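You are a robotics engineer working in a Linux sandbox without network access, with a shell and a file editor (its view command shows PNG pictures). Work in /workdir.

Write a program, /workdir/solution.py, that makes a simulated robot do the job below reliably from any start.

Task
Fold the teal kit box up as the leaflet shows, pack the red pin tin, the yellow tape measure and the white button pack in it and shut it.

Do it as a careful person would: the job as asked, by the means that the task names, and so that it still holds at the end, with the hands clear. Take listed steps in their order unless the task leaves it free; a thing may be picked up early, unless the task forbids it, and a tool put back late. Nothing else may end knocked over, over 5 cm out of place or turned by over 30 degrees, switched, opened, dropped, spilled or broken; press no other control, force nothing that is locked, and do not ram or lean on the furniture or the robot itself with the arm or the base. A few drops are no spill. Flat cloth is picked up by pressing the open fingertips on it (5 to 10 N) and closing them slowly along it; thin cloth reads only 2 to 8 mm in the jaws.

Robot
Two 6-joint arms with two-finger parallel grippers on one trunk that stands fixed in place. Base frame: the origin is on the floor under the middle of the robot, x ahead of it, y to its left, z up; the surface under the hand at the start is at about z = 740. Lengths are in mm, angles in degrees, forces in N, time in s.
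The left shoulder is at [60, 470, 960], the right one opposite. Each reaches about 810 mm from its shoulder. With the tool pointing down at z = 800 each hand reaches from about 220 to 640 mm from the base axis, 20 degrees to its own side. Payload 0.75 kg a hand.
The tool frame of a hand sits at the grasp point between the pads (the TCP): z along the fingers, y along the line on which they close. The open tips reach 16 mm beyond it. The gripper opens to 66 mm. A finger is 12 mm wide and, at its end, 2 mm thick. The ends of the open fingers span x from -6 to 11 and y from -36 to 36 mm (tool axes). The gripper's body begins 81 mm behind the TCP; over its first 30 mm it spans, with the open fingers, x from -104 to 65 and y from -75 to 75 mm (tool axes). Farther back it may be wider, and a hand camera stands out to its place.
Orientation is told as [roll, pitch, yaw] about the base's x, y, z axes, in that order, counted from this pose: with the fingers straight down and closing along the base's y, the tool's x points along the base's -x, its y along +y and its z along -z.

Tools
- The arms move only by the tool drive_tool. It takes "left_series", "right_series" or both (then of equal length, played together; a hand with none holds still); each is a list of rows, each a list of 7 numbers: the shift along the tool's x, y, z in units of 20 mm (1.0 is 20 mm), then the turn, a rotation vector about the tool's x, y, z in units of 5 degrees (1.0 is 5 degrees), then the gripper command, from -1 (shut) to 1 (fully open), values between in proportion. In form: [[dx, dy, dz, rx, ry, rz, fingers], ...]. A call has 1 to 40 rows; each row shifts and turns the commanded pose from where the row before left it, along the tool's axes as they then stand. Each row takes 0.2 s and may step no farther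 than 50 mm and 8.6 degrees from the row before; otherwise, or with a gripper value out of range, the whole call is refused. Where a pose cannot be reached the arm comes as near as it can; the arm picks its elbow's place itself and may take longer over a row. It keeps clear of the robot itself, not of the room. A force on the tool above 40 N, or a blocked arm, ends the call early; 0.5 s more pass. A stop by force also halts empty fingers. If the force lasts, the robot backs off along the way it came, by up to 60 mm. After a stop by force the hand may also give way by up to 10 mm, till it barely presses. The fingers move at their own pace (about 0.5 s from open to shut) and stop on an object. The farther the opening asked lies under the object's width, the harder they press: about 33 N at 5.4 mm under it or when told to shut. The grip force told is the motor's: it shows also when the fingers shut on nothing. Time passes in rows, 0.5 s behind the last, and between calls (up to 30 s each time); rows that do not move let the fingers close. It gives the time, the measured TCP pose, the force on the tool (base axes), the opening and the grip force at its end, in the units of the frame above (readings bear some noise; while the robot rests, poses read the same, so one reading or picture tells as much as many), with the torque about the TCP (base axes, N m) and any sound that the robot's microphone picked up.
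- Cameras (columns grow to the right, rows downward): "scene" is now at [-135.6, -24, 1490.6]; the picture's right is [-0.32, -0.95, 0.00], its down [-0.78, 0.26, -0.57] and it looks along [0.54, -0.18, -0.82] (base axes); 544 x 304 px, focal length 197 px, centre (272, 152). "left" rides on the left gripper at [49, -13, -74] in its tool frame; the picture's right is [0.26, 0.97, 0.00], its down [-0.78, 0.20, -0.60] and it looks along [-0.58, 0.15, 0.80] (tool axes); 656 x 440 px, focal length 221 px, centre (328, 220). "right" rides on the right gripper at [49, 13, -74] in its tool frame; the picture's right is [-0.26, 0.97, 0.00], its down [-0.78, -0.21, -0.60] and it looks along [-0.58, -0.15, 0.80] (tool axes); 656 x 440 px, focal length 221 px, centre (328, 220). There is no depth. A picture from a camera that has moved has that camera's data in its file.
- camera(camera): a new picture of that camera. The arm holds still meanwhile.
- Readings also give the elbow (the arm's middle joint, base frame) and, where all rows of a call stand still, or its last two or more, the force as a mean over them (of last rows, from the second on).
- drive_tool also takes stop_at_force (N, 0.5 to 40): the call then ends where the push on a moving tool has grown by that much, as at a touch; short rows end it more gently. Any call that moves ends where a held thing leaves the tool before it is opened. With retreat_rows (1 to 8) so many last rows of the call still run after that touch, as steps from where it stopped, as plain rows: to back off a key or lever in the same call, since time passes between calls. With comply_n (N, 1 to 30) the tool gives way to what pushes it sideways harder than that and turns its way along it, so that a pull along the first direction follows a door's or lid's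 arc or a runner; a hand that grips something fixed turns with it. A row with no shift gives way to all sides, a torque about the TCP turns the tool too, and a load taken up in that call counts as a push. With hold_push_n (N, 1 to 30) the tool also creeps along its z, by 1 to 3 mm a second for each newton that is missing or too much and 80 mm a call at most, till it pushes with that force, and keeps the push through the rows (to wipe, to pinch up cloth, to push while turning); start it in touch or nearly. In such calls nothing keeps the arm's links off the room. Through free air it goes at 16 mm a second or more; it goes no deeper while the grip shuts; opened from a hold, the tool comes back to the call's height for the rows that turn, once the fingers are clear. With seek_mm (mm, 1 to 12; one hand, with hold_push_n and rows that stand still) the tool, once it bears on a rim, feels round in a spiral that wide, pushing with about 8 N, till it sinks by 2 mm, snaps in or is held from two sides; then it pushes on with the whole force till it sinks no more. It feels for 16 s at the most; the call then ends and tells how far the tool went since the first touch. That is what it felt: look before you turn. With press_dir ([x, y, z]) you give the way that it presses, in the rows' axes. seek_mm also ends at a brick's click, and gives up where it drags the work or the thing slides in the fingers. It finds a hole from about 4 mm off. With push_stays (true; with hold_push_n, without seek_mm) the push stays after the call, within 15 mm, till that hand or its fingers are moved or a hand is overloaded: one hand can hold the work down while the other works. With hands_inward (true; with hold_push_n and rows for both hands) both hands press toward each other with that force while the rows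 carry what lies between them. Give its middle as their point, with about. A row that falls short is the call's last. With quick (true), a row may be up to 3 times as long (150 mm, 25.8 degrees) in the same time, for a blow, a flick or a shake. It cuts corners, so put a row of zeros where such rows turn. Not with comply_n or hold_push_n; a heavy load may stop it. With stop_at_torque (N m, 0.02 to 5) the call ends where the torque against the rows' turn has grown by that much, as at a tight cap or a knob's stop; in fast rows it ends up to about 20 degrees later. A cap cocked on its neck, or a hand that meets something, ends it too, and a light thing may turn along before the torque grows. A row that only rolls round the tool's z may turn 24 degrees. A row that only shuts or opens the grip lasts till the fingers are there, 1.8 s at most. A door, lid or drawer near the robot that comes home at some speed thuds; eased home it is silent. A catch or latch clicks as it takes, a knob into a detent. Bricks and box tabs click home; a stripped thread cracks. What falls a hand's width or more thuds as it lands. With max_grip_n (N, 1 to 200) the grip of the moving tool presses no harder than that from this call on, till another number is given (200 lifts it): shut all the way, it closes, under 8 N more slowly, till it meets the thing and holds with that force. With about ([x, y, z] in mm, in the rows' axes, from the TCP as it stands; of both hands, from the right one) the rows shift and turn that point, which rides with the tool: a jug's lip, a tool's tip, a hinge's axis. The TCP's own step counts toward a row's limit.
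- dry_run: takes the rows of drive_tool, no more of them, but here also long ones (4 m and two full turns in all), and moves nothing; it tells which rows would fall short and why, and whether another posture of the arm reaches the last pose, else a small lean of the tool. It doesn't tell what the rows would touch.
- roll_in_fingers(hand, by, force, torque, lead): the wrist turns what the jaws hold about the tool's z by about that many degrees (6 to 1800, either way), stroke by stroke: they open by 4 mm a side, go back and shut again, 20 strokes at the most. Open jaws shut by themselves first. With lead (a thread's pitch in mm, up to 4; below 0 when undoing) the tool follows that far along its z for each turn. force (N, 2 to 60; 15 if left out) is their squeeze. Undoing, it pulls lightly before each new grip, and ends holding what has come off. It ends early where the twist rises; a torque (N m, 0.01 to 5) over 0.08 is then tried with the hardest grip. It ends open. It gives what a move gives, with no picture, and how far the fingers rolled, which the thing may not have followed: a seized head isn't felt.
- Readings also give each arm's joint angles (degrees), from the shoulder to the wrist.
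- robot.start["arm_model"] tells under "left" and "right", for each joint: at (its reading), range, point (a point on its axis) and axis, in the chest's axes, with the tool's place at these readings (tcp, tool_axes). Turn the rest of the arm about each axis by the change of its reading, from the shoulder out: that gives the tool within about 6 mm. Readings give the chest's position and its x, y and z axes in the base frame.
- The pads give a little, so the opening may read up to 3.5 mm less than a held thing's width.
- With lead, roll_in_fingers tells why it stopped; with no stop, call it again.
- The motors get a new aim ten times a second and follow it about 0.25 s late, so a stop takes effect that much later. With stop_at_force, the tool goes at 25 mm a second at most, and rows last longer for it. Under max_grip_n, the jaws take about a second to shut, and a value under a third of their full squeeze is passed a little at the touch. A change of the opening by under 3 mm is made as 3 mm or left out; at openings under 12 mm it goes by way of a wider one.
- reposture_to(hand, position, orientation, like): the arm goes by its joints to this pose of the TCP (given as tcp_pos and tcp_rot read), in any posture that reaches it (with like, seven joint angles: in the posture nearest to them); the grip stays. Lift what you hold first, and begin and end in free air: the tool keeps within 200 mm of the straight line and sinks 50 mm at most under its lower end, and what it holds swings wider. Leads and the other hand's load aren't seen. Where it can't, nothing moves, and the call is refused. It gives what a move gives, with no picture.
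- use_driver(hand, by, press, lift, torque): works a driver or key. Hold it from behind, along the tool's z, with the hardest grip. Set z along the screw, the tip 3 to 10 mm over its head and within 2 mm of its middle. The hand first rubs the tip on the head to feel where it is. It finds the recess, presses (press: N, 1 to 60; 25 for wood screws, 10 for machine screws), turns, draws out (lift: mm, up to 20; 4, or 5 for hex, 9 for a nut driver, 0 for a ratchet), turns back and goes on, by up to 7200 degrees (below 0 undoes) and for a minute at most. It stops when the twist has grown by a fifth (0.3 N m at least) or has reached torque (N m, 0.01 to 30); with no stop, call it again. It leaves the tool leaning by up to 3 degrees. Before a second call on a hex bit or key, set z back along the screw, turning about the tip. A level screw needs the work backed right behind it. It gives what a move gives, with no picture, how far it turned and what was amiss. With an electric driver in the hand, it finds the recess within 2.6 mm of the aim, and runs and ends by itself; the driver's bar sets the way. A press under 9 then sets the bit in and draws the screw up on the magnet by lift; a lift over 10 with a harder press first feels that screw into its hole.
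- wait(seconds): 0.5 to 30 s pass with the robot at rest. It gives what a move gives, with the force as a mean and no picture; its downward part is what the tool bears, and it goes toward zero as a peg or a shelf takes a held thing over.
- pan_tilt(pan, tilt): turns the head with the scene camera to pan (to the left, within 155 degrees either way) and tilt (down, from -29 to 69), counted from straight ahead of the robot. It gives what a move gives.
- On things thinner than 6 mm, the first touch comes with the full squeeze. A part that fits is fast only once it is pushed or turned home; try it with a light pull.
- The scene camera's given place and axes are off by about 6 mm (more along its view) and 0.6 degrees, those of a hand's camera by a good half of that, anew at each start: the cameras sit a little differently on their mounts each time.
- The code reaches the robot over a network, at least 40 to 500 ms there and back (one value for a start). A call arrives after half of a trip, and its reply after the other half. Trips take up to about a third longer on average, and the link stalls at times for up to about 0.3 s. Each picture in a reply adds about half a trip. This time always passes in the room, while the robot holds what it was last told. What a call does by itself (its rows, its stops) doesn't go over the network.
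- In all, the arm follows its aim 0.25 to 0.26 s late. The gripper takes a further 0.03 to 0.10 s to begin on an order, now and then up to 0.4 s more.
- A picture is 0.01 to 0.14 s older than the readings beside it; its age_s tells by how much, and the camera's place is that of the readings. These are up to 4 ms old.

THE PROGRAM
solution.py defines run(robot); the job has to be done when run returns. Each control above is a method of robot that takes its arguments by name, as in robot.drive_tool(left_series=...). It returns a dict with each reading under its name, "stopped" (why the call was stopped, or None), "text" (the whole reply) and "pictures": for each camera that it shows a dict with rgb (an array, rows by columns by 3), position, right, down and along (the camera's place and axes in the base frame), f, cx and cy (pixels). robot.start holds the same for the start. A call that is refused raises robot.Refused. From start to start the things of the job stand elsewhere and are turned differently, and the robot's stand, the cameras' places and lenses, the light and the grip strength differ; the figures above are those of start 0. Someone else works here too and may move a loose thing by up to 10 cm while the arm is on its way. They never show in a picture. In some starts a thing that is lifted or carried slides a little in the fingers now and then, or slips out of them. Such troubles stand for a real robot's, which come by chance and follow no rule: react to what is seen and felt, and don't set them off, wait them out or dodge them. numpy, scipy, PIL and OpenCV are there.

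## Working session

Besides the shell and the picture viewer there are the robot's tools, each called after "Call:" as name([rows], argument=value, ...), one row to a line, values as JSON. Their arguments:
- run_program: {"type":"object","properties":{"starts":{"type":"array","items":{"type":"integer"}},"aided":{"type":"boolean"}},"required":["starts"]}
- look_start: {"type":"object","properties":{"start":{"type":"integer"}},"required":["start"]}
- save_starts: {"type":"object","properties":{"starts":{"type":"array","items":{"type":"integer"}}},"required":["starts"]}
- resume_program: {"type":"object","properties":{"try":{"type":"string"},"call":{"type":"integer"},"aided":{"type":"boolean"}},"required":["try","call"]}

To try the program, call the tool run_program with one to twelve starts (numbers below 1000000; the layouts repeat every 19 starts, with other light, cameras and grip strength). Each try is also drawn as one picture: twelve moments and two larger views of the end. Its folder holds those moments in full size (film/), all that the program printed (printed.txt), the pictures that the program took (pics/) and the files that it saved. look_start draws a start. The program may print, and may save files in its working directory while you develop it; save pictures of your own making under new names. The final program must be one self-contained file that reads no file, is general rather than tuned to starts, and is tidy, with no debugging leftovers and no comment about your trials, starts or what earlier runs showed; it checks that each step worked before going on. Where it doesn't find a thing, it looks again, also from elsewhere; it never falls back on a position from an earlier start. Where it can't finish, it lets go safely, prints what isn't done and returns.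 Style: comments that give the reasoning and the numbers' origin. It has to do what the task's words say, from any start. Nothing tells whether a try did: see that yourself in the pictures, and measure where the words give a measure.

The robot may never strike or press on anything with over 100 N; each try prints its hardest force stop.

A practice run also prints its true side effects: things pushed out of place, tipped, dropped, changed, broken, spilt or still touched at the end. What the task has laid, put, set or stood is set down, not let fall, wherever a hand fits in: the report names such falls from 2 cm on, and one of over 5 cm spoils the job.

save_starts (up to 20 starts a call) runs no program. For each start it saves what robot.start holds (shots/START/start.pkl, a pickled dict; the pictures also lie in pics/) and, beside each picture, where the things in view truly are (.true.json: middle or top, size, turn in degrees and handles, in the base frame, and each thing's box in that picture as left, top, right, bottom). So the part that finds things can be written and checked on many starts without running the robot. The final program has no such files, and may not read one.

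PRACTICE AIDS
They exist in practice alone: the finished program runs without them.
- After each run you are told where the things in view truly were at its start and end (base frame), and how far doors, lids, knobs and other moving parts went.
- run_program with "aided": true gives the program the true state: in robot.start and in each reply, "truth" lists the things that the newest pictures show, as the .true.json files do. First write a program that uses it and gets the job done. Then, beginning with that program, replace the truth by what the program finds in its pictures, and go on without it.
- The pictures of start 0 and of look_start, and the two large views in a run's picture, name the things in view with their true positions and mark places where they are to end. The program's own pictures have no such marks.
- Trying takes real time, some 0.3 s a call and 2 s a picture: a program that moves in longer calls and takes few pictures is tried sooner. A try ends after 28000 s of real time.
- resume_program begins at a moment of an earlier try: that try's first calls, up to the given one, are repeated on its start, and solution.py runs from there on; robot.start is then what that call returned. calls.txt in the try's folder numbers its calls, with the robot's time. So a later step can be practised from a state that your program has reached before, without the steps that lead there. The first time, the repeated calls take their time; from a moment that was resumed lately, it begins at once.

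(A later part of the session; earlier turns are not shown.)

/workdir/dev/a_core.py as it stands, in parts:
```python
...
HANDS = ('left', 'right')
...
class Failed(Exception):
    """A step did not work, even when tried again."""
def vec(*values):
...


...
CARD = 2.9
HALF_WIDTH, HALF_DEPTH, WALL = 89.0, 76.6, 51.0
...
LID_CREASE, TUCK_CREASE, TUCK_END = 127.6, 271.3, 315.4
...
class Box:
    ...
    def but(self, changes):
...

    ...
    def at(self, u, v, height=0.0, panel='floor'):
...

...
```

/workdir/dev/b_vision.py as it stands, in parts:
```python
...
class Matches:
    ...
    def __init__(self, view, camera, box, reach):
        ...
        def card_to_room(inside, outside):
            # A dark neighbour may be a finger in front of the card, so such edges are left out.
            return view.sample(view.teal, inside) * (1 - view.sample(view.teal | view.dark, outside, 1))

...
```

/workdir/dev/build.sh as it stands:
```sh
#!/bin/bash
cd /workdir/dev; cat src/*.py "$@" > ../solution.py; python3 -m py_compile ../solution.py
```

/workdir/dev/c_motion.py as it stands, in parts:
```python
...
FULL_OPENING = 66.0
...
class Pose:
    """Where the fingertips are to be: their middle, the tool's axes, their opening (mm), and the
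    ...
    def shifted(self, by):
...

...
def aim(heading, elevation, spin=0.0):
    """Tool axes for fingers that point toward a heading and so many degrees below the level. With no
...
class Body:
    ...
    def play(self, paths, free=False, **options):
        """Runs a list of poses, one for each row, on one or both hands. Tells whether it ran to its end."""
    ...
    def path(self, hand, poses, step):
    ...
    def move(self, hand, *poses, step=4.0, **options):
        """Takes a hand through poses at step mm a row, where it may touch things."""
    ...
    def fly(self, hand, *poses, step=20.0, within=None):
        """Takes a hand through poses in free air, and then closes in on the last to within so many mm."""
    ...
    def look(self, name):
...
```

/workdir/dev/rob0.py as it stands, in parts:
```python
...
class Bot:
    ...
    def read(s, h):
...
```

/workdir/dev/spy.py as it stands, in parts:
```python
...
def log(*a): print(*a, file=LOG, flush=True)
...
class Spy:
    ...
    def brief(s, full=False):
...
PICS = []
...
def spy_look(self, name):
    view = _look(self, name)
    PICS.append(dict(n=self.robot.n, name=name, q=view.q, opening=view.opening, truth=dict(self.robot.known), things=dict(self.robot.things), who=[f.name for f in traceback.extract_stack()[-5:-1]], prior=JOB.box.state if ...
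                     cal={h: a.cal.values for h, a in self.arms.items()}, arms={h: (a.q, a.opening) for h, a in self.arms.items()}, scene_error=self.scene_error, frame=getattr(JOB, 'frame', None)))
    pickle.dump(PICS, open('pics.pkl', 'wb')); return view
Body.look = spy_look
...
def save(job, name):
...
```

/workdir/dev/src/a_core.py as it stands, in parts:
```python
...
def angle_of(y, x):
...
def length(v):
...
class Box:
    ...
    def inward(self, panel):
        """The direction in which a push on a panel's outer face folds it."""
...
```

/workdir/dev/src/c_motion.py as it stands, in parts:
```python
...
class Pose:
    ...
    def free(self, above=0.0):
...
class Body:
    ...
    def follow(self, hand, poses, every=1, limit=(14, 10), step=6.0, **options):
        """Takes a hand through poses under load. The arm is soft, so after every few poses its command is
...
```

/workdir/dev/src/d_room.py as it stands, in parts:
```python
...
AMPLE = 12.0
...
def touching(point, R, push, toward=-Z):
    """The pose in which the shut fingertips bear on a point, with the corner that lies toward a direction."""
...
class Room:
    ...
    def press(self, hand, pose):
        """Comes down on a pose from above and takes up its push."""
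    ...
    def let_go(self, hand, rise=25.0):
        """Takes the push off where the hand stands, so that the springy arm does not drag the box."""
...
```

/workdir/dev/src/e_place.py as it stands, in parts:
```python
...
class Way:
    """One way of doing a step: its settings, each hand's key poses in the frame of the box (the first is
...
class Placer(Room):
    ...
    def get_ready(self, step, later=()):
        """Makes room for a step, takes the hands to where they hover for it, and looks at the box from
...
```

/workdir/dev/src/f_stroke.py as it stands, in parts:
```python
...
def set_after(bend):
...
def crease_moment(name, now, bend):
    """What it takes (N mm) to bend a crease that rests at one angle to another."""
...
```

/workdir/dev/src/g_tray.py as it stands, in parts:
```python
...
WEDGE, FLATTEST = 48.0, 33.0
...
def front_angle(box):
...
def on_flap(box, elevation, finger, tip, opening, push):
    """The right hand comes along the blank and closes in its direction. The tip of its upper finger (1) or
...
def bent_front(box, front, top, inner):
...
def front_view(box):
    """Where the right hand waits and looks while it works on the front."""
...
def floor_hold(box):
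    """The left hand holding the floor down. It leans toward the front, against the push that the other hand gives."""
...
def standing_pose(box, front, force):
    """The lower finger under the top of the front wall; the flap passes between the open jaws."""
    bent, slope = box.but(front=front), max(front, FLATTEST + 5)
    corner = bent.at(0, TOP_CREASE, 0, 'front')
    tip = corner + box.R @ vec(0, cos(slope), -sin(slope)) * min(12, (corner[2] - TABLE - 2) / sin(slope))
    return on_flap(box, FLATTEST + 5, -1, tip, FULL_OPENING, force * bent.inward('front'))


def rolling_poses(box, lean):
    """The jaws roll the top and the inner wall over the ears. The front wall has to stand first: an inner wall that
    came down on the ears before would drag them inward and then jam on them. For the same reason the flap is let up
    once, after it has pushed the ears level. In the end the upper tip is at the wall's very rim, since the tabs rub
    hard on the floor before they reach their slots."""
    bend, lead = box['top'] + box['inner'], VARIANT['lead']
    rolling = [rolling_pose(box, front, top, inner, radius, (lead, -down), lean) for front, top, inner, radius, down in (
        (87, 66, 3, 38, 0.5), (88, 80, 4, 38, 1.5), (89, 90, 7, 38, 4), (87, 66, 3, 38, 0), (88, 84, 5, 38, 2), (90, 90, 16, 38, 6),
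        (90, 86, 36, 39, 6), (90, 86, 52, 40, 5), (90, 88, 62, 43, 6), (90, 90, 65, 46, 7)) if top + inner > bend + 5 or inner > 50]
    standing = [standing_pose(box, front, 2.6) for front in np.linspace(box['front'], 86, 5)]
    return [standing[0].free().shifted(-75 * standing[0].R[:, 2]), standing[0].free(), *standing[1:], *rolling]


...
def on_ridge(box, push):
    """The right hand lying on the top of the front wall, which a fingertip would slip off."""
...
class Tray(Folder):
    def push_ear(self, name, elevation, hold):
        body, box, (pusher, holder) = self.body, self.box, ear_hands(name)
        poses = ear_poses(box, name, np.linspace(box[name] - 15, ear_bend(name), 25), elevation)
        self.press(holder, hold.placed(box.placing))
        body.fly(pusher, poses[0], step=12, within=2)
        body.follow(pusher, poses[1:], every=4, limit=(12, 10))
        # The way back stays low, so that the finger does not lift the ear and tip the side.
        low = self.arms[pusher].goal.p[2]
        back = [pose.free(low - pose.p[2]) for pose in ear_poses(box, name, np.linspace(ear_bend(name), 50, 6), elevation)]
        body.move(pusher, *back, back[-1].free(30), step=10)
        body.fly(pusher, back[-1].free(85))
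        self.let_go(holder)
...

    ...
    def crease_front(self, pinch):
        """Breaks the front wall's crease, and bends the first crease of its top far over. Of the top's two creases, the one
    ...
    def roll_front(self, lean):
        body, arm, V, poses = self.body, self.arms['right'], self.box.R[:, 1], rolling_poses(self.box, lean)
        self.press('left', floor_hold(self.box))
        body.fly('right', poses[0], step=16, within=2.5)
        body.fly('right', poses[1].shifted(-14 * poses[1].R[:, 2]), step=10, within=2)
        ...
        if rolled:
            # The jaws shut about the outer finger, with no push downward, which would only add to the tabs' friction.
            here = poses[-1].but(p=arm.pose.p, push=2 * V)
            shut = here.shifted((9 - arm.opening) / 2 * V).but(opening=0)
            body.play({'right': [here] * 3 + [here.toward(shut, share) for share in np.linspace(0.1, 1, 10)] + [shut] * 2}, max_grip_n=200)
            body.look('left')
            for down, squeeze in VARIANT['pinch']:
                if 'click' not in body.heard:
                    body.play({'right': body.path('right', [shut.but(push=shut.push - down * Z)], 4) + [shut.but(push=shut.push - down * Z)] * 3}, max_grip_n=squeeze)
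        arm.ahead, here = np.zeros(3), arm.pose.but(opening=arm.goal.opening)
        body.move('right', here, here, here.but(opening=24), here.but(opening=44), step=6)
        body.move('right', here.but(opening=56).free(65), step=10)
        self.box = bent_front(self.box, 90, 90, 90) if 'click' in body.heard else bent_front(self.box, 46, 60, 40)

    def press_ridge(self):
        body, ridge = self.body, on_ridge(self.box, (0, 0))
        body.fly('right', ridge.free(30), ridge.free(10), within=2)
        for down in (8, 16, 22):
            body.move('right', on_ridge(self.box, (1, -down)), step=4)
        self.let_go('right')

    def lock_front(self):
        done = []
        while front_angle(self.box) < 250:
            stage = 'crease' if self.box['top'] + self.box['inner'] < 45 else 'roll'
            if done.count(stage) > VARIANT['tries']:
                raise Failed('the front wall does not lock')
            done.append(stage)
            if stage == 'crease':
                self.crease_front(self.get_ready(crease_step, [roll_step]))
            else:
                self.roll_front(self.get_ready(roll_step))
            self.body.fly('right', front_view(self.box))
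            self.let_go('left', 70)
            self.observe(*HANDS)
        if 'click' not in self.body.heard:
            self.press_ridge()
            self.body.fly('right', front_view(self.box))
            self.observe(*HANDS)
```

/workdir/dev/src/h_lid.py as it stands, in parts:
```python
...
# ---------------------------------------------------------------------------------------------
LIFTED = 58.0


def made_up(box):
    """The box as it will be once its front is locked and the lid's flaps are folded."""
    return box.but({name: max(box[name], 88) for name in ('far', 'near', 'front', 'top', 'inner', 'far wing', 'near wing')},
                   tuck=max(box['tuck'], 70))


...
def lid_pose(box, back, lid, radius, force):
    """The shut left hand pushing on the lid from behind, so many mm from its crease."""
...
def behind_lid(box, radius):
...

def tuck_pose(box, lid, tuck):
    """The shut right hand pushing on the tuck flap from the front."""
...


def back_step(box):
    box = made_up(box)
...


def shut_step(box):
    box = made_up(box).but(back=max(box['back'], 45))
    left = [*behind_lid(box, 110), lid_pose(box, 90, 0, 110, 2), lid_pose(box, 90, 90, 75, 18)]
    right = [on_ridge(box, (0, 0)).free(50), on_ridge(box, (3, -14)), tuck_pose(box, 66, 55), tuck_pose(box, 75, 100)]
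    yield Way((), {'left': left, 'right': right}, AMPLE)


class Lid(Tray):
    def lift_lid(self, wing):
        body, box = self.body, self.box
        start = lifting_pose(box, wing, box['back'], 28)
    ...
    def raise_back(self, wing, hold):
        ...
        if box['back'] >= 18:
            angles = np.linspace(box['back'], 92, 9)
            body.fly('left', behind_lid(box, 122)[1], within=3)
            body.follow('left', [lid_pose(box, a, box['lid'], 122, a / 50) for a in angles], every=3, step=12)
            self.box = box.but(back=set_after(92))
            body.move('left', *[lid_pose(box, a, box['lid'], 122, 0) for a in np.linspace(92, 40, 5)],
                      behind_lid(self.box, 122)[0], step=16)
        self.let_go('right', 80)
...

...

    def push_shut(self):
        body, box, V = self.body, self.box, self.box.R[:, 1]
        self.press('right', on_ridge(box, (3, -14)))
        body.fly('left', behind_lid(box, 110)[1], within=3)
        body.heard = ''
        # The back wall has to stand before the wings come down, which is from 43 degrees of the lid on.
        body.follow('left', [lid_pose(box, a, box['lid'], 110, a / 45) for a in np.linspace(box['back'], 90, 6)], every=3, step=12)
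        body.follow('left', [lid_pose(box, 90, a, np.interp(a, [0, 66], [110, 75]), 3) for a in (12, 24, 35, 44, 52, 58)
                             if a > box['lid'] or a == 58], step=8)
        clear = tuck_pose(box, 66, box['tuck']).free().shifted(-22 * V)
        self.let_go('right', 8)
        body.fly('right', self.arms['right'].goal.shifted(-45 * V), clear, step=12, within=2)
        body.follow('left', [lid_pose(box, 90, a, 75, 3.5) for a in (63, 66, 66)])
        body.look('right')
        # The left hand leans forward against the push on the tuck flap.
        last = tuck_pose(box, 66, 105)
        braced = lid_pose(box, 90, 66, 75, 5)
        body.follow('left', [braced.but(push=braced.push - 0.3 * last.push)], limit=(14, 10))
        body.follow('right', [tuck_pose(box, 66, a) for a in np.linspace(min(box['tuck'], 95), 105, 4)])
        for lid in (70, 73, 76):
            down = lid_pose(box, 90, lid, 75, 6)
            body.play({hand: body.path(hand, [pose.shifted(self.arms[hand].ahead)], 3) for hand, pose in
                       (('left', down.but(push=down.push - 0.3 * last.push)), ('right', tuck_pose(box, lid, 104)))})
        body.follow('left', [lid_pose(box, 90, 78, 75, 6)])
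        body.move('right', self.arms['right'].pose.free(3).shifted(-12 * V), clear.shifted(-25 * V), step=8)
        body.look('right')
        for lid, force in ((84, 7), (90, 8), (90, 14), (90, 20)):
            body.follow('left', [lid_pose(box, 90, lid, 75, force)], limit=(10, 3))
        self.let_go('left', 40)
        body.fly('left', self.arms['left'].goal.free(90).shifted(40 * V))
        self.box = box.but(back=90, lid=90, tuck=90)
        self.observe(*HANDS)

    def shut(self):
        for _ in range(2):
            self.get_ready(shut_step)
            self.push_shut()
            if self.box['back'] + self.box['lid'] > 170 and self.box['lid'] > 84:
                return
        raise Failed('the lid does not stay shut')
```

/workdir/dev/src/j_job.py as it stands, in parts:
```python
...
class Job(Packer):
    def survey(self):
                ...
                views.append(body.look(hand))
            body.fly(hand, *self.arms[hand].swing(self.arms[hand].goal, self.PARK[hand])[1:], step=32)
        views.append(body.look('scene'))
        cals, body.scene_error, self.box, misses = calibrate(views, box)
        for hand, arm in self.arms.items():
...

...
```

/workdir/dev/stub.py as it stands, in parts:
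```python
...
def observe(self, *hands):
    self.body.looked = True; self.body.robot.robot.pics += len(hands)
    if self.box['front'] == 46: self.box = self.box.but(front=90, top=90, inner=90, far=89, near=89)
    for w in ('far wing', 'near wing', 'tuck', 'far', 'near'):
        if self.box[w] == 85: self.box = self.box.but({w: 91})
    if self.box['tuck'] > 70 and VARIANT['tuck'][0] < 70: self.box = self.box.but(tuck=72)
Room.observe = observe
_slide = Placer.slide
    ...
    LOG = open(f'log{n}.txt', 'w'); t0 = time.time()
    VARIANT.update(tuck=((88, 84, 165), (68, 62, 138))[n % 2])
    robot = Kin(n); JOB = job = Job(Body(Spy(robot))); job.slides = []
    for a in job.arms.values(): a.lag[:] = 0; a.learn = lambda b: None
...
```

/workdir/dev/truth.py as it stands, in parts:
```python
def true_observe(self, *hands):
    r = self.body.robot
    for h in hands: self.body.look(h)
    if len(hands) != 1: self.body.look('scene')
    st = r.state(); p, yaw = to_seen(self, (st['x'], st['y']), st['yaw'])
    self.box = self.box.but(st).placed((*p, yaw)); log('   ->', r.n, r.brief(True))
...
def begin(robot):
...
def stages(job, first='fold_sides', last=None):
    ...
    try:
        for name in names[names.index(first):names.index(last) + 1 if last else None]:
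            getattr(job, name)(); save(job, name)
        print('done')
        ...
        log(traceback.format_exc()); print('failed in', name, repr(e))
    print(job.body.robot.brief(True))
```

```bash
cd /workdir/dev; cp src/g_tray.py old/g_tray_050.py; cp src/h_lid.py old/h_lid_050.py; python3 - <<'EOF'
s=open('src/g_tray.py').read()
old=s[s.index("        (87, 66, 3, 38, 0.5), (88, 80, 4, 38, 1.5)"):s.index("    return [standing[0].free().shifted(-75")]
new='''        (86, 58, 2, 27, 0.3), (88, 70, 3, 31, 1), (89, 82, 4, 34, 2), (90, 90, 7, 36, 4), (88, 68, 3, 35, 0), (89, 84, 5, 37, 2),
        (90, 90, 16, 38, 6), (90, 86, 36, 39, 6), (90, 86, 52, 40, 5), (90, 88, 62, 43, 6), (90, 90, 65, 46, 7))
        if top + inner > bend + 3 or inner > 50]
    standing = [standing_pose(box, front, 2.6) for front in np.linspace(box['front'], 88, 5)]
'''
s=s.replace(old,new)
s=s.replace("bend, lead = box['top'] + box['inner'], VARIANT['lead']","bend = box['top'] + box['inner']").replace("(lead, -down), lean)","(2, -down), lean)")
s=s.replace("""    return on_flap(box, FLATTEST + 5, -1, tip, FULL_OPENING, force""","""    return on_flap(box, np.interp(front, [55, 85], [FLATTEST + 5, FLATTEST]), -1, tip, FULL_OPENING, force""")
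old=s[s.index("            body.look('left')\n            for down, squeeze"):]
new='''        arm.ahead, here = np.zeros(3), arm.pose.but(opening=arm.goal.opening)
        body.move('right', here, here.but(opening=20), here.but(opening=44), step=6)
        body.move('right', here.but(opening=56).free(65), step=10)
        self.box = bent_front(self.box, 90, 76, 103) if closed else bent_front(self.box, 52, 55, 40)

    def press_ridge(self):
        """The tabs stand over their slots, and a push on the wall's top sends them home."""
        body, ridge = self.body, on_ridge(self.box, (0, 0))
        body.fly('right', ridge.free(30), ridge.free(10), within=2)
        for down in (8, 17, 24):
            if down < 20 or 'click' not in body.heard:
                body.move('right', on_ridge(self.box, (2, -down)), step=4)
        self.let_go('right')
        self.box = bent_front(self.box, 90, 90, 90)

    def lock_front(self):
        body, done = self.body, []
        body.heard = ''
        while 'click' not in body.heard or front_angle(self.box) < 255:
            stage = 'crease' if self.box['top'] + self.box['inner'] < 45 else 'roll'
            if done.count(stage) > VARIANT['tries']:
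                raise Failed('the front wall does not lock')
            done.append(stage)
            if stage == 'crease':
                self.crease_front(self.get_ready(crease_step, [roll_step]))
            else:
                lean = self.get_ready(roll_step)
                self.press('left', floor_hold(self.box))
                if front_angle(self.box) < 255 or done.count(stage) % 2 == 0:
                    self.roll_front(lean)
                    body.fly('right', front_view(self.box))
                    self.observe('right')
                if front_angle(self.box) >= 255:
                    self.press_ridge()
            body.fly('right', front_view(self.box))
            self.let_go('left', 70)
            self.observe(*HANDS)
'''
s=s.replace(old,"        closed = arm.opening < 12\n"+new)
s=s.replace("""        self.press('left', floor_hold(self.box))
        body.fly('right', poses[0], step=16""","""        body.fly('right', poses[0], step=16""").replace("""within=2)
        body.heard = ''
        rolled""","""within=2)
        rolled""")
s=s.replace("here = poses[-1].but(p=arm.pose.p, push=2 * V)","here = poses[-1].but(p=arm.pose.p, push=2 * V - 3 * Z)")
s=s.replace("with no push downward, which","with hardly a push downward, which")
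open('src/g_tray.py','w').write(s)

s=open('src/h_lid.py').read()
old=s[s.index("def tuck_pose("):s.index("def back_step(")]
new='''def closing_pose(box, back, lid, force, brace=0.0):
    """The upper fingertip of the left hand on the lid, and the lower one behind the back wall. That keeps the wall upright,
    which the wings need to pass the ears, and braces the box against a push from the front."""
    bent, V = box.but(back=back, lid=lid), box.R[:, 1]
    tip = bent.at(0, LID_CREASE + 48, 0, 'lid')
    across = tip - bent.at(0, HALF_DEPTH + 38, 0, 'back')
    # While the lid still overhangs, the hand lies flat and half shut, to fit in between it and the table.
    R = aim(box['yaw'] - 90, max(angle_of(-across @ V, across[2]), np.clip(back + lid - 27, 12, 24)), 90)
    opening = np.interp(back + lid, [55, 100], [14, length(across)])
    half, push = R[:, 1] * np.sign(R[:, 1] @ (Z - V)) * opening / 2, force * bent.inward('lid')
    return Pose(tip - half, R, opening, push - brace * V, np.cross(half, push + brace * V))


def closing_start(box):
    start = closing_pose(box, box['back'], box['lid'], 0)
    return [start.shifted(box.R @ vec(0, 75, 25)), start.shifted(16 * box.R[:, 1])]


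def tuck_pose(box, lid, tuck):
    """The shut right hand pushing on the tuck flap from the front."""
    bent, radius = box.but(back=90, lid=lid, tuck=tuck), 23
    force = min(crease_moment('tuck', box['tuck'], tuck), 180) / radius
    return Pose(bent.at(0, TUCK_CREASE + radius, 0, 'tuck') - 2 * bent.inward('tuck'), aim(box['yaw'] + 90, 45, -90), 0, force * bent.inward('tuck'))


def on_lid(box, down):
    return touching(box.at(0, -52, WALL + CARD), aim(box['yaw'] + 90, 50, -90), -down * Z)


'''
s=s.replace(old,new)
s=s.replace("LIFTED = 58.0","""LIFTED = 58.0
# With the lid folded so far, the tuck flap's rim is 20 mm over the front wall. It clears that wall from 100 degrees on.
AJAR, TUCKED = 62.0, 112.0""")
s=s.replace("tuck=max(box['tuck'], 70))","tuck=max(box['tuck'], 45))")
old=s[s.index("def shut_step("):s.index("class Lid(")]
new='''def shut_step(box):
    box = made_up(box)
    if box['back'] < 25:
        box = box.but(back=45, lid=10)
    left = [*closing_start(box), closing_pose(box, 90, 30, 4), closing_pose(box, 90, 88, 10)]
    right = [on_ridge(box, (0, 0)).free(50), on_ridge(box, (3, -14)), tuck_pose(box, AJAR, 40), tuck_pose(box, 77, 100)]
    yield Way((), {'left': left, 'right': right}, AMPLE)


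'''
s=s.replace(old,new)
s=s.replace("""            angles = np.linspace(box['back'], 92, 9)
            body.fly('left', behind_lid(box, 122)[1], within=3)
            body.follow('left', [lid_pose(box, a, box['lid'], 122, a / 50) for a in angles], every=3, step=12)
            self.box = box.but(back=set_after(92))
            body.move('left', *[lid_pose(box, a, box['lid'], 122, 0) for a in np.linspace(92, 40, 5)],
                      behind_lid(self.box, 122)[0], step=16)""","""            angles = [(a, box['lid'] + 10) for a in np.linspace(box['back'], 90, 7)] + [(90, 22), (90, 32)]
            body.fly('left', behind_lid(box, 122)[1], within=3)
            body.follow('left', [lid_pose(box, a, lid, 122, a / 50) for a, lid in angles], every=3, step=12)
            self.box = box.but(back=set_after(90), lid=set_after(32))
            body.move('left', *[lid_pose(box, a, lid, 122, 0) for a, lid in np.linspace((90, 32), (40, 8), 6)],
                      behind_lid(self.box, 122)[0], step=16)""")
old=s[s.index("    def push_shut(self):"):s.index("    def shut(self):")]
new='''    def push_shut(self):
        body, box, V, (left, right) = self.body, self.box, self.box.R[:, 1], self.arms.values()
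        self.press('right', on_ridge(box, (3, -14)))
        body.fly('left', closing_start(box)[1], step=12, within=2.5)
        # The back wall has to stand before the wings come down, which is from 43 degrees of the lid on.
        rising = np.linspace((box['back'], box['lid'] + 6), (90, max(box['lid'] + 6, 30)), 6)
        body.follow('left', [closing_pose(box, back, lid, 2.5) for back, lid in rising], every=2, limit=(8, 8), step=9)
        body.follow('left', [closing_pose(box, 91, lid, 4, 1.5) for lid in (36, 42, 49, 56)], limit=(8, 8), step=6, max_grip_n=20)
        self.let_go('right', 6)
        body.follow('left', [closing_pose(box, 90, AJAR, 4)] * 2, limit=(8, 8))
        first = tuck_pose(box, AJAR, box['tuck'] - 35).free()
        body.fly('right', right.goal.shifted(-62 * V), first.shifted(vec(0, 0, 6) - 42 * V), first, step=12, within=2)
        body.look('right')

        def both(lid, tuck, force):
            """A step of both hands, each led on by what it lacks."""
            pusher = tuck_pose(box, lid, tuck)
            poses = {'left': closing_pose(box, 90, lid, force, 0.7 * pusher.push @ V), 'right': pusher}
            body.play({hand: body.path(hand, [pose.shifted(self.arms[hand].ahead)], 4) for hand, pose in poses.items()})
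            for hand, pose in poses.items():
                self.arms[hand].ahead = np.clip(self.arms[hand].ahead + 0.6 * (pose.p - self.arms[hand].pose.p), -9, 9)

        for tuck in (*np.linspace(box['tuck'], TUCKED, 5), TUCKED):
            both(AJAR, tuck, 3.5)
        for lid, tuck in ((66, 112), (70, 110), (73, 107), (76, 104), (77, 103)):
            both(lid, tuck, 5)
        body.look('right')
        body.follow('left', [closing_pose(box, 90, 80, 8)], limit=(8, 8))
        here = right.pose.but(opening=0)
        body.move('right', here.free(2).shifted(-8 * V), here.free(16).shifted(-32 * V), step=5)
        body.follow('left', [closing_pose(box, 90, lid, 9) for lid in (84, 88)], limit=(8, 8))
        body.fly('right', right.goal.free(30), on_lid(box, 0).free(36), step=12)
        body.look('right')
        for down in (0, 8, 17):
            body.move('right', on_lid(box, down), step=4)
        self.let_go('left', 4)
        body.fly('left', left.goal.but(opening=FULL_OPENING).shifted(box.R @ vec(0, 10, 25)), left.goal.shifted(box.R @ vec(0, 90, 80)), step=12)
        self.let_go('right', 10)
        body.fly('right', front_view(box))
        self.box = box.but(back=89, lid=91, tuck=89)
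        self.observe(*HANDS)

'''
s=s.replace(old,new)
open('src/h_lid.py','w').write(s)

s=open('src/j_job.py').read()
s=s.replace("""self.PARK[hand])[1:], step=32)
        views.append(body.look('scene'))""","""self.PARK[hand])[1:], step=32)
        body.look('right')
        views.append(body.look('scene'))""")
open('src/j_job.py','w').write(s)

s=open('spy.py').read()
s=s.replace("""    for h in hands: self.body.look(h)
    if len(hands) != 1: self.body.look('scene')
""","""    for h in (*hands, 'scene'): self.body.look(h); PICS[-1]['asked'] = hands
""")
s=s.replace("pickle.dump(PICS, open('pics.pkl', 'wb')); return view","return view")
open('spy.py','w').write(s)
s=open('truth.py').read()
s=s.replace("    print(job.body.robot.brief(True))","    print(job.body.robot.brief(True)); pickle.dump(PICS, open('pics.pkl', 'wb'))")
s=s.replace("getattr(job, name)(); save(job, name)","getattr(job, name)(); save(job, name); pickle.dump(PICS, open('pics.pkl', 'wb'))")
open('truth.py','w').write(s)
s=open('stub.py').read()
s=s.replace("""    if self.box['front'] == 46: self.box = self.box.but(front=90, top=90, inner=90, far=89, near=89)
""","""    if self.box['inner'] == 103: self.body.heard += 'click'; self.box = self.box.but(far=89, near=89)
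""").replace("    if self.box['tuck'] > 70 and VARIANT['tuck'][0] < 70: self.box = self.box.but(tuck=72)\n","").replace("    VARIANT.update(tuck=((88, 84, 165), (68, 62, 138))[n % 2])\n","")
open('stub.py','w').write(s)
EOF
cat > variant.py <<'EOF'
VARIANT = dict(side=(170, 200, 20), tries=2, tuck=(48, 42, 115), limit=1400, G=16)
EOF
cat > r.py <<'EOF'
def run(robot):
    try: job = begin(robot)
    except Exception as e: log(traceback.format_exc()); pickle.dump(PICS, open('pics.pkl', 'wb')); return print('survey failed', repr(e))
    stages(job)
EOF
./build.sh spy.py truth.py variant.py r.py; python3 stub.py 16; sed -n '/>push_shut/,$p' /tmp/off/log16.txt | cut -c1-130; cat src/b_vision.py
```

```text
done
x=385 y=117 yaw=-4
16 foot 536 calls 372 t 862 pics 80 cpu 20 [385. 117.  -4.] [[372, 120, 20], [396, 80, 5], [372, 60, 0]]
>push_shut
  332 go r [  0 -55  65] e[-0.  0.  0.] F[0 0 0] o0 g5 | 
  333 press r [  0 -55  55] e[0. 0. 0.] F[0 0 0] o0 g5 | 
  334 push_shut l [  0 159  70] e[ 0.  0. -0.] F[0 0 0] o15 g5 | 
  335 push_shut l [  0 128  73] e[0. 0. 0.] F[0 0 0] o34 g5 | 
  336 push_shut l [ 0 99 72] e[ 0.  0. -0.] F[0 0 0] o58 g5 | 
  337 push_shut l [ 0 66 67] e[ 0. -0.  0.] F[0 0 0] o60 g5 | 
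  338 push_shut l [ 0 63 66] e[-0.  0.  0.] F[0 0 0] o60 g5 | 
  339 push_shut l [ 0 61 64] e[-0.  0.  0.] F[0 0 0] o59 g5 | 
  340 push_shut l [ 0 59 62] e[ 0. -0.  0.] F[0 0 0] o59 g5 | 
  341 push_shut l [ 0 57 60] e[-0.  0. -0.] F[0 0 0] o58 g5 | 
  342 let_go r [  0 -55  61] e[0. 0. 0.] F[0 0 0] o0 g5 | 
  343 push_shut l [ 0 56 58] e[-0.  0. -0.] F[0 0 0] o57 g5 | 
  344 push_shut l [ 0 56 58] e[ 0. -0.  0.] F[0 0 0] o57 g5 | 
  346 push_shut r [  0 -73 124] e[-0.  0.  0.] F[0 0 0] o0 g5 | 
  348 both l [ 0 56 58] e[-0.  0. -0.] F[0 0 0] o57 g5 r [  0 -72 110] e[0. 0. 0.] F[0 0 0] o0 g5 | 
  349 both l [ 0 56 58] e[-0. -0.  0.] F[0 0 0] o57 g5 r [  0 -69 106] e[0. 0. 0.] F[0 0 0] o0 g5 | 
  350 both l [ 0 56 58] e[-0. -0.  0.] F[0 0 0] o57 g5 r [  0 -65 102] e[-0. -0. -0.] F[0 0 0] o0 g5 | 
  351 both l [ 0 56 58] e[ 0.  0. -0.] F[0 0 0] o57 g5 r [  0 -61  99] e[ 0. -0. -0.] F[0 0 0] o0 g5 | 
  352 both l [ 0 56 58] e[-0.  0. -0.] F[0 0 0] o57 g5 r [  0 -56  97] e[0. 0. 0.] F[0 0 0] o0 g5 | 
  353 both l [ 0 56 58] e[ 0. -0.  0.] F[0 0 0] o57 g5 r [  0 -56  97] e[-0. -0. -0.] F[0 0 0] o0 g5 | 
  354 both l [ 0 56 56] e[ 0.  0. -0.] F[0 0 0] o56 g5 r [  0 -59  88] e[0. 0. 0.] F[0 0 0] o0 g5 | 
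  355 both l [ 0 55 55] e[-0.  0. -0.] F[0 0 0] o55 g5 r [  0 -62  79] e[-0. -0. -0.] F[0 0 0] o0 g5 | 
  356 both l [ 0 55 54] e[ 0. -0.  0.] F[0 0 0] o55 g5 r [  0 -64  71] e[0. 0. 0.] F[0 0 0] o0 g5 | 
  357 both l [ 0 54 52] e[ 0. -0.  0.] F[0 0 0] o54 g5 r [  0 -66  64] e[ 0.  0. -0.] F[0 0 0] o0 g5 | 
  358 both l [ 0 54 52] e[-0.  0.  0.] F[0 0 0] o54 g5 r [  0 -67  62] e[-0. -0. -0.] F[0 0 0] o0 g5 | 
  360 push_shut l [ 0 54 51] e[-0.  0. -0.] F[0 0 0] o54 g5 | 
  361 push_shut r [  0 -99  78] e[0. 0. 0.] F[0 0 0] o0 g5 | 
  362 push_shut l [ 0 54 49] e[-0. -0.  0.] F[0 0 0] o53 g5 | 
  363 push_shut l [ 0 53 48] e[-0.  0. -0.] F[0 0 0] o52 g5 | 
  364 push_shut r [  0 -52  90] e[0. 0. 0.] F[0 0 0] o0 g5 | 
  366 push_shut r [  0 -52  54] e[0. 0. 0.] F[0 0 0] o0 g5 | 
  367 push_shut r [  0 -52  54] e[0. 0. 0.] F[0 0 0] o0 g5 | 
  368 push_shut r [  0 -52  54] e[0. 0. 0.] F[0 0 0] o0 g5 | 
  369 let_go l [ 0 53 52] e[ 0. -0.  0.] F[0 0 0] o52 g5 | 
  370 push_shut l [  0 143 132] e[0. 0. 0.] F[0 0 0] o52 g5 | 
  371 let_go r [  0 -52  64] e[0. 0. 0.] F[0 0 0] o0 g5 | 
  372 push_shut r [   0 -175  125] e[0. 0. 0.] F[0 0 0] o66 g5 | 


# ---------------------------------------------------------------------------------------------
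# Seeing. The box is found by fitting the edges of its model to the pictures.
# ---------------------------------------------------------------------------------------------
class View:
    """One picture, with the joint readings of the hand that took it (None for the scene camera)."""

    def __init__(self, name, picture, q=None, opening=None):
        self.name, self.q, self.opening = name, q, opening
        self.f, self.centre = picture['f'], vec(picture['cx'], picture['cy']) - 0.5
        self.given = (np.array(picture['position'], float),
                      np.array([picture['right'], picture['down'], picture['along']], float).T)
        self.rgb = np.asarray(picture['rgb'], np.float32)
        self.height, self.width = self.rgb.shape[:2]
        smooth = cv2.GaussianBlur(self.rgb, (0, 0), 1.0)
        # Teal lacks red. The ratio tells card from table in any light; the difference places an edge.
        self.excess = self.rgb[..., 1:].mean(2) - self.rgb[..., 0]
        self.bright = self.rgb.max(2)
        self.teal = (smooth[..., 1:].mean(2) + 12) / (smooth[..., 0] + 12) > 1.32
        self.dark = (smooth.max(2) < 72) & ~self.teal

    def project(self, camera, points):
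        local = (points - camera[0]) @ camera[1]
        return self.f * local[..., :2] / np.maximum(local[..., 2:], 1.0) + self.centre

    def depth(self, camera, points):
        return (points - camera[0]) @ camera[1][:, 2]

    def on_plane(self, camera, pixels, z):
        rays = np.concatenate([(pixels - self.centre) / self.f, np.ones_like(pixels[..., :1])], -1) @ camera[1].T
        return camera[0] + rays * (z - camera[0][2]) / np.minimum(rays[..., 2:], -1e-3)

    def sample(self, image, pixels, outside=0.0):
        return map_coordinates(np.asarray(image, np.float32), [pixels[..., 1], pixels[..., 0]], order=1, cval=outside)

    def from_above(self, camera, image, z):
        """The image as a map of the plane at height z, on the cells of GRID; 0 where it isn't seen."""
        points = np.dstack([GRID, np.full(GRID.shape[:2], z)])
        return self.sample(image, self.project(camera, points)) * (self.depth(camera, points) > 20)

    def normals(self, camera, points, along, outward):
        """Where points of an edge show, and the picture's direction across the edge to its outer side."""
        at = self.project(camera, points)
        tangent = self.project(camera, points + along) - at
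        normal = tangent[:, ::-1] * [1, -1] / np.maximum(np.linalg.norm(tangent, axis=1, keepdims=True), 1e-6)
        side = np.sum((self.project(camera, points + outward) - at) * normal, axis=1, keepdims=True)
        return at, normal * np.where(side < 0, -1, 1)

    def steps(self, image, at, normal, reach, allowed):
        """Looks across an edge, within reach pixels, for the steepest fall of the image that
        allowed(pixels inside, pixels outside) admits. Gives its size and its place."""
        offsets = np.arange(-reach - 1.5, reach + 1.6, 0.5)
        line = at[:, None] + normal[:, None] * offsets[:, None]
        step = normal[:, None]
        fall = np.nan_to_num(self.sample(image, line - step, np.nan) - self.sample(image, line + step, np.nan))
        score = fall * allowed(line - 2.5 * step, line + 2.5 * step) * (1 - 0.4 * (offsets / (reach + 1.5)) ** 2)
        best = score[:, 3:-3].argmax(1)[:, None] + 3
        near = best + np.arange(-3, 4)
        weight = np.take_along_axis(fall, near, 1)
        weight = np.maximum(weight - 0.4 * weight[:, 3:4], 0) + 1e-9
        shift = (weight * offsets[near]).sum(1) / weight.sum(1)
        return np.take_along_axis(score, best, 1)[:, 0], at + normal * shift[:, None]


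CELL = 4.0
GRID = np.dstack(np.meshgrid(np.arange(-60, 900, CELL), np.arange(-640, 720, CELL), indexing='ij'))


def edge_samples(panel, spacing=4.0):
    """Points along a panel's outline, with the outward direction there, in the blank's frame."""
    points, outward = [], []
    for a, b in zip(panel.outline, np.roll(panel.outline, -1, 0)):
        span, along = length(b - a) - 4, unit(b - a)
        count = max(1, int(span / spacing))
        points += [[*(a + along * t), CARD / 2] for t in 2 + (np.arange(count) + 0.5) * span / count]
        outward += [[along[1], -along[0], 0]] * count
    return np.array(points), np.array(outward)


EDGES = {name: edge_samples(panel) for name, panel in PANELS.items()}


def first_hit(box, origin, targets):
    """How far along the ray to each target (as a share of its length) the first panel is met."""
    nearest = np.full(len(targets), np.inf)
    for name, panel in PANELS.items():
        p, R = box.frame(name)
        start, rays = (origin - p) @ R, (targets - origin) @ R
        sides = np.roll(panel.outline, -1, 0) - panel.outline
        inward = sides[:, ::-1] * [-1, 1]
        for height in (0, CARD):
            share = (height - start[2]) / np.where(np.abs(rays[:, 2]) < 1e-9, 1e-9, rays[:, 2])
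            met = start[:2] + rays[:, :2] * share[:, None]
            inside = np.all(met @ inward.T >= np.sum(panel.outline * inward, axis=1), axis=1) & (share > 0)
            nearest = np.where(inside, np.minimum(nearest, share), nearest)
    return nearest


class Outline:
    """The edge points of a box's model that a camera should see, and where they should show."""

    def __init__(self, view, camera, box):
        names, flat, points, along, outward = [], [], [], [], []
        for name, (samples, out) in EDGES.items():
            p, R = box.frame(name)
            eye = (camera[0] - p) @ R - samples
            # Where the cut rim faces the camera the outline is the far face's edge, else the near one's.
            shown = samples + Z * (CARD / 2 * np.sign(eye[:, 2:]) * -np.sign(np.sum(eye * out, 1, keepdims=True)))
            names += [name] * len(samples)
            flat.append(shown)
            points.append(p + shown @ R.T)
            along.append(np.cross(Z, out) @ R.T)
            outward.append((out + (shown - samples)) @ R.T)
        names, flat, points, along, outward = np.array(names), *map(np.vstack, (flat, points, along, outward))
        at, normal = view.normals(camera, points, along, outward)
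        depth = view.depth(camera, points)
        keep = (depth > 25) & np.all((at > 3) & (at < [view.width - 4, view.height - 4]), axis=1)
        # A ray just outside the edge shows what lies behind it: nothing of the box, or a farther panel.
        beside = np.c_[(at + 2.5 * normal - view.centre) / view.f, np.ones(len(at))] * depth[:, None]
        behind = np.full(len(at), -np.inf)
        behind[keep] = (first_hit(box, camera[0], camera[0] + beside[keep] @ camera[1].T) - 1) * depth[keep]
        keep &= behind > 10
        self.names, self.flat, self.at, self.normal = names[keep], flat[keep], at[keep], normal[keep]
        self.against_room = np.isinf(behind[keep])


class Matches:
    """Edge points of the box's model, paired with the places where a picture shows them."""

    def __init__(self, view, camera, box, reach):
        outline = Outline(view, camera, box)

        def card_to_room(inside, outside):
            # A dark neighbour may be a finger in front of the card, so such edges are left out.
            return view.sample(view.teal, inside) * (1 - view.sample(view.teal | view.dark, outside, 1))

        size, found = view.steps(view.excess, outline.at, outline.normal, reach, card_to_room)
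        keep = (size > 10) & outline.against_room
        self.view, self.found, self.normal = view, found[keep], outline.normal[keep]
        self.names, self.flat = outline.names[keep], outline.flat[keep]
        self.groups = [(name, self.names == name) for name in set(self.names)]

    def misses(self, camera, box):
        points = np.zeros_like(self.flat)
        for name, rows in self.groups:
            p, R = box.frame(name)
            points[rows] = p + self.flat[rows] @ R.T
        return np.sum((self.view.project(camera, points) - self.found) * self.normal, axis=1)


def robust_fit(misses, spread, start, scale):
    """Least squares in which the pixel misses count less beyond scale, while each unknown is drawn
    to zero as its spread says. Gives the unknowns and their standard errors."""
    x = start.copy()
    for _ in range(4):
        miss = misses(x)
        slopes = np.column_stack([(misses(x + 0.01 * step) - miss) / 0.01 for step in np.eye(len(x))])
        # Neighbouring edge points err together, so each counts as if it were good to 1.5 px only.
        weight = 1 / (1 + (miss / scale) ** 2) / max(1.5, scale) ** 2
        normal = (slopes.T * weight) @ slopes + np.diag(spread ** -2.0)
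        step = np.linalg.solve(normal, (slopes.T * weight) @ miss + x / spread ** 2)
        x -= step
        if np.abs(step).max() < 0.02:
            break
    return x, np.sqrt(np.diag(np.linalg.inv(normal)))


def moved(camera, x):
    return camera[0] + x[:3], turn_by(x[3:6]) @ camera[1]


def search_blank(maps, yaws):
    """Slides the flat blank over a map that is positive on card and negative on bare table."""
    size, best = 181, (-np.inf, None)
    for yaw in yaws:
        box = Box(dict(x=0, y=0, yaw=yaw))
        shape = np.zeros((size, size), np.float32)
        for panel in PANELS.values():
            corners = np.array([box.at(u, v)[1::-1] for u, v in panel.outline]) / CELL + size // 2
            cv2.fillPoly(shape, [np.round(corners).astype(np.int32)], 1)
        shape -= (cv2.dilate(shape, np.ones((9, 9))) - shape) * 1.5
        score = cv2.filter2D(maps.astype(np.float32), -1, shape, borderType=cv2.BORDER_CONSTANT)
        cell = np.unravel_index(score.argmax(), score.shape)
        if score[cell] > best[0]:
            best = (score[cell], Box(dict(x=GRID[cell][0], y=GRID[cell][1], yaw=yaw)))
    return best


def card_map(view, camera):
    return view.from_above(camera, view.teal * 1.0 - (~view.teal & ~view.dark), TABLE + CARD)


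def finger_edges(opening):
    """Points on the outlines of both fingers near their ends (tool frame, measured on the gripper)."""
    lines = [((9.0, 0.1, 16.5), (-0.4, 0.0, 16.5), 0.2, 0.8, 6), ((-0.4, 0.0, 16.5), (-19.0, 5.1, -35), 0.04, 0.9, 16),
             ((9.0, 2.26, 17.2), (14.57, 13.72, -10), 0.06, 0.9, 14)]
    points, along, outward = [], [], []
    for s in (1, -1):
        for a, b, first, last, count in lines:
            a, b = [(vec(*end) + Y * opening / 2) * [1, s, 1] for end in (a, b)]
            on = a + (b - a) * np.linspace(first, last, count)[:, None]
            points.append(on)
            along.append(np.tile(unit(b - a), (count, 1)))
            outward.append((on - vec(0, s * (opening / 2 + 3), 0)) / 20)
    return map(np.vstack, (points, along, outward))


def find_mount(views):
    """How a hand's camera sits on its mount, from where the open fingers show in its pictures."""
    hand = views[0].name
    points, along, outward = finger_edges(views[0].opening)

    def mount(shift):
        return Calibration(hand, np.r_[np.zeros(9), shift, np.zeros(3)]).mount()

    # The fingers stand still in the picture while the room moves, so the brightest of all views is clean.
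    light = np.log(np.max([view.bright for view in views], axis=0) + 30)
    view = views[0]
    _, normal = view.normals(mount(np.zeros(3)), points, along, outward)
    span = np.arange(-8, 8.1, 1.0)
    shifts = np.stack(np.meshgrid(span, span, span), -1).reshape(-1, 1, 3)
    at = view.project(mount(np.zeros(3)), points - shifts)
    contrast = np.clip(view.sample(light, at + 2 * normal) - view.sample(light, at - 2 * normal), 0, 0.6)
    shift = shifts[contrast.sum(1).argmax(), 0]
    for reach in (3, 2):
        size, found = view.steps(-np.exp(light), view.project(mount(shift), points), normal, reach, lambda *_: 1)
        good = size > 15
        shift, _ = robust_fit(lambda x: 4 * np.sum(((view.project(mount(x), points) - found) * normal)[good], 1),
                              np.full(3, 3.0), shift, 2.0)
    return shift


def place_camera(view, camera, box):
    """Where a camera truly is, as the flat blank shows it, starting from a rough place."""
    _, seen = search_blank(card_map(view, camera), box['yaw'] + np.arange(-10, 10.1, 2.5))
    turn = box.R @ seen.R.T
    start = np.r_[box.origin + turn @ (camera[0] - seen.origin) - camera[0], turn_of(turn)]
    best = None
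    for x in (start, np.zeros(6)):
        for reach in (16, 12, 8, 5, 3, 2):
            matches = Matches(view, moved(camera, x), box, reach)
            x, _ = robust_fit(lambda x: matches.misses(moved(camera, x), box), np.r_[[12.0] * 3, [3.5] * 3], x, reach / 3)
        count = np.sum(np.abs(matches.misses(moved(camera, x), box)) < 0.7)
        if best is None or count > best[0]:
            best = (count, matches)
    return best


def calibrate(views, box):
    """Finds both arms' calibrations and the flat blank's place from pictures of the blank."""
    mounts = {hand: find_mount([view for view in views if view.name == hand]) for hand in HANDS}
    base = {hand: np.r_[np.zeros(9), mounts[hand], np.zeros(3)] for hand in HANDS}
    spread = Calibration.SPREAD.copy()
    spread[9:12] = 0.35

    def unpack(x):
        cals = {hand: Calibration(hand, base[hand] + x[15 * i:15 * i + 15]) for i, hand in enumerate(HANDS)}
        cameras = [cals[view.name].camera(view.q) if view.name in cals else moved(view.given, x[30:36])
                   for view in views]
        return cals, cameras, box.but({key: box[key] + d for key, d in zip(('x', 'y', 'yaw'), x[36:])})

    def misses(x):
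        _, cameras, placed = unpack(x)
        return np.concatenate([m.misses(camera, placed) for m, camera in zip(matches, cameras)])

    spread = np.r_[spread, spread, [5.0] * 3, [0.5] * 3, 30, 30, 10]
    x = np.zeros(39)
    matches = [place_camera(view, camera, box)[1] for view, camera in zip(views, unpack(x)[1])]
    for scale in (20, 8, 3):
        x, _ = robust_fit(misses, spread, x, scale)
    for reach in (5, 3, 2):
        _, cameras, placed = unpack(x)
        matches = [Matches(view, camera, placed, reach) for view, camera in zip(views, cameras)]
        x, _ = robust_fit(misses, spread, x, reach / 3)
    cals, cameras, placed = unpack(x)
    return cals, x[30:36], placed, [m.misses(camera, placed) for m, camera in zip(matches, cameras)]
```

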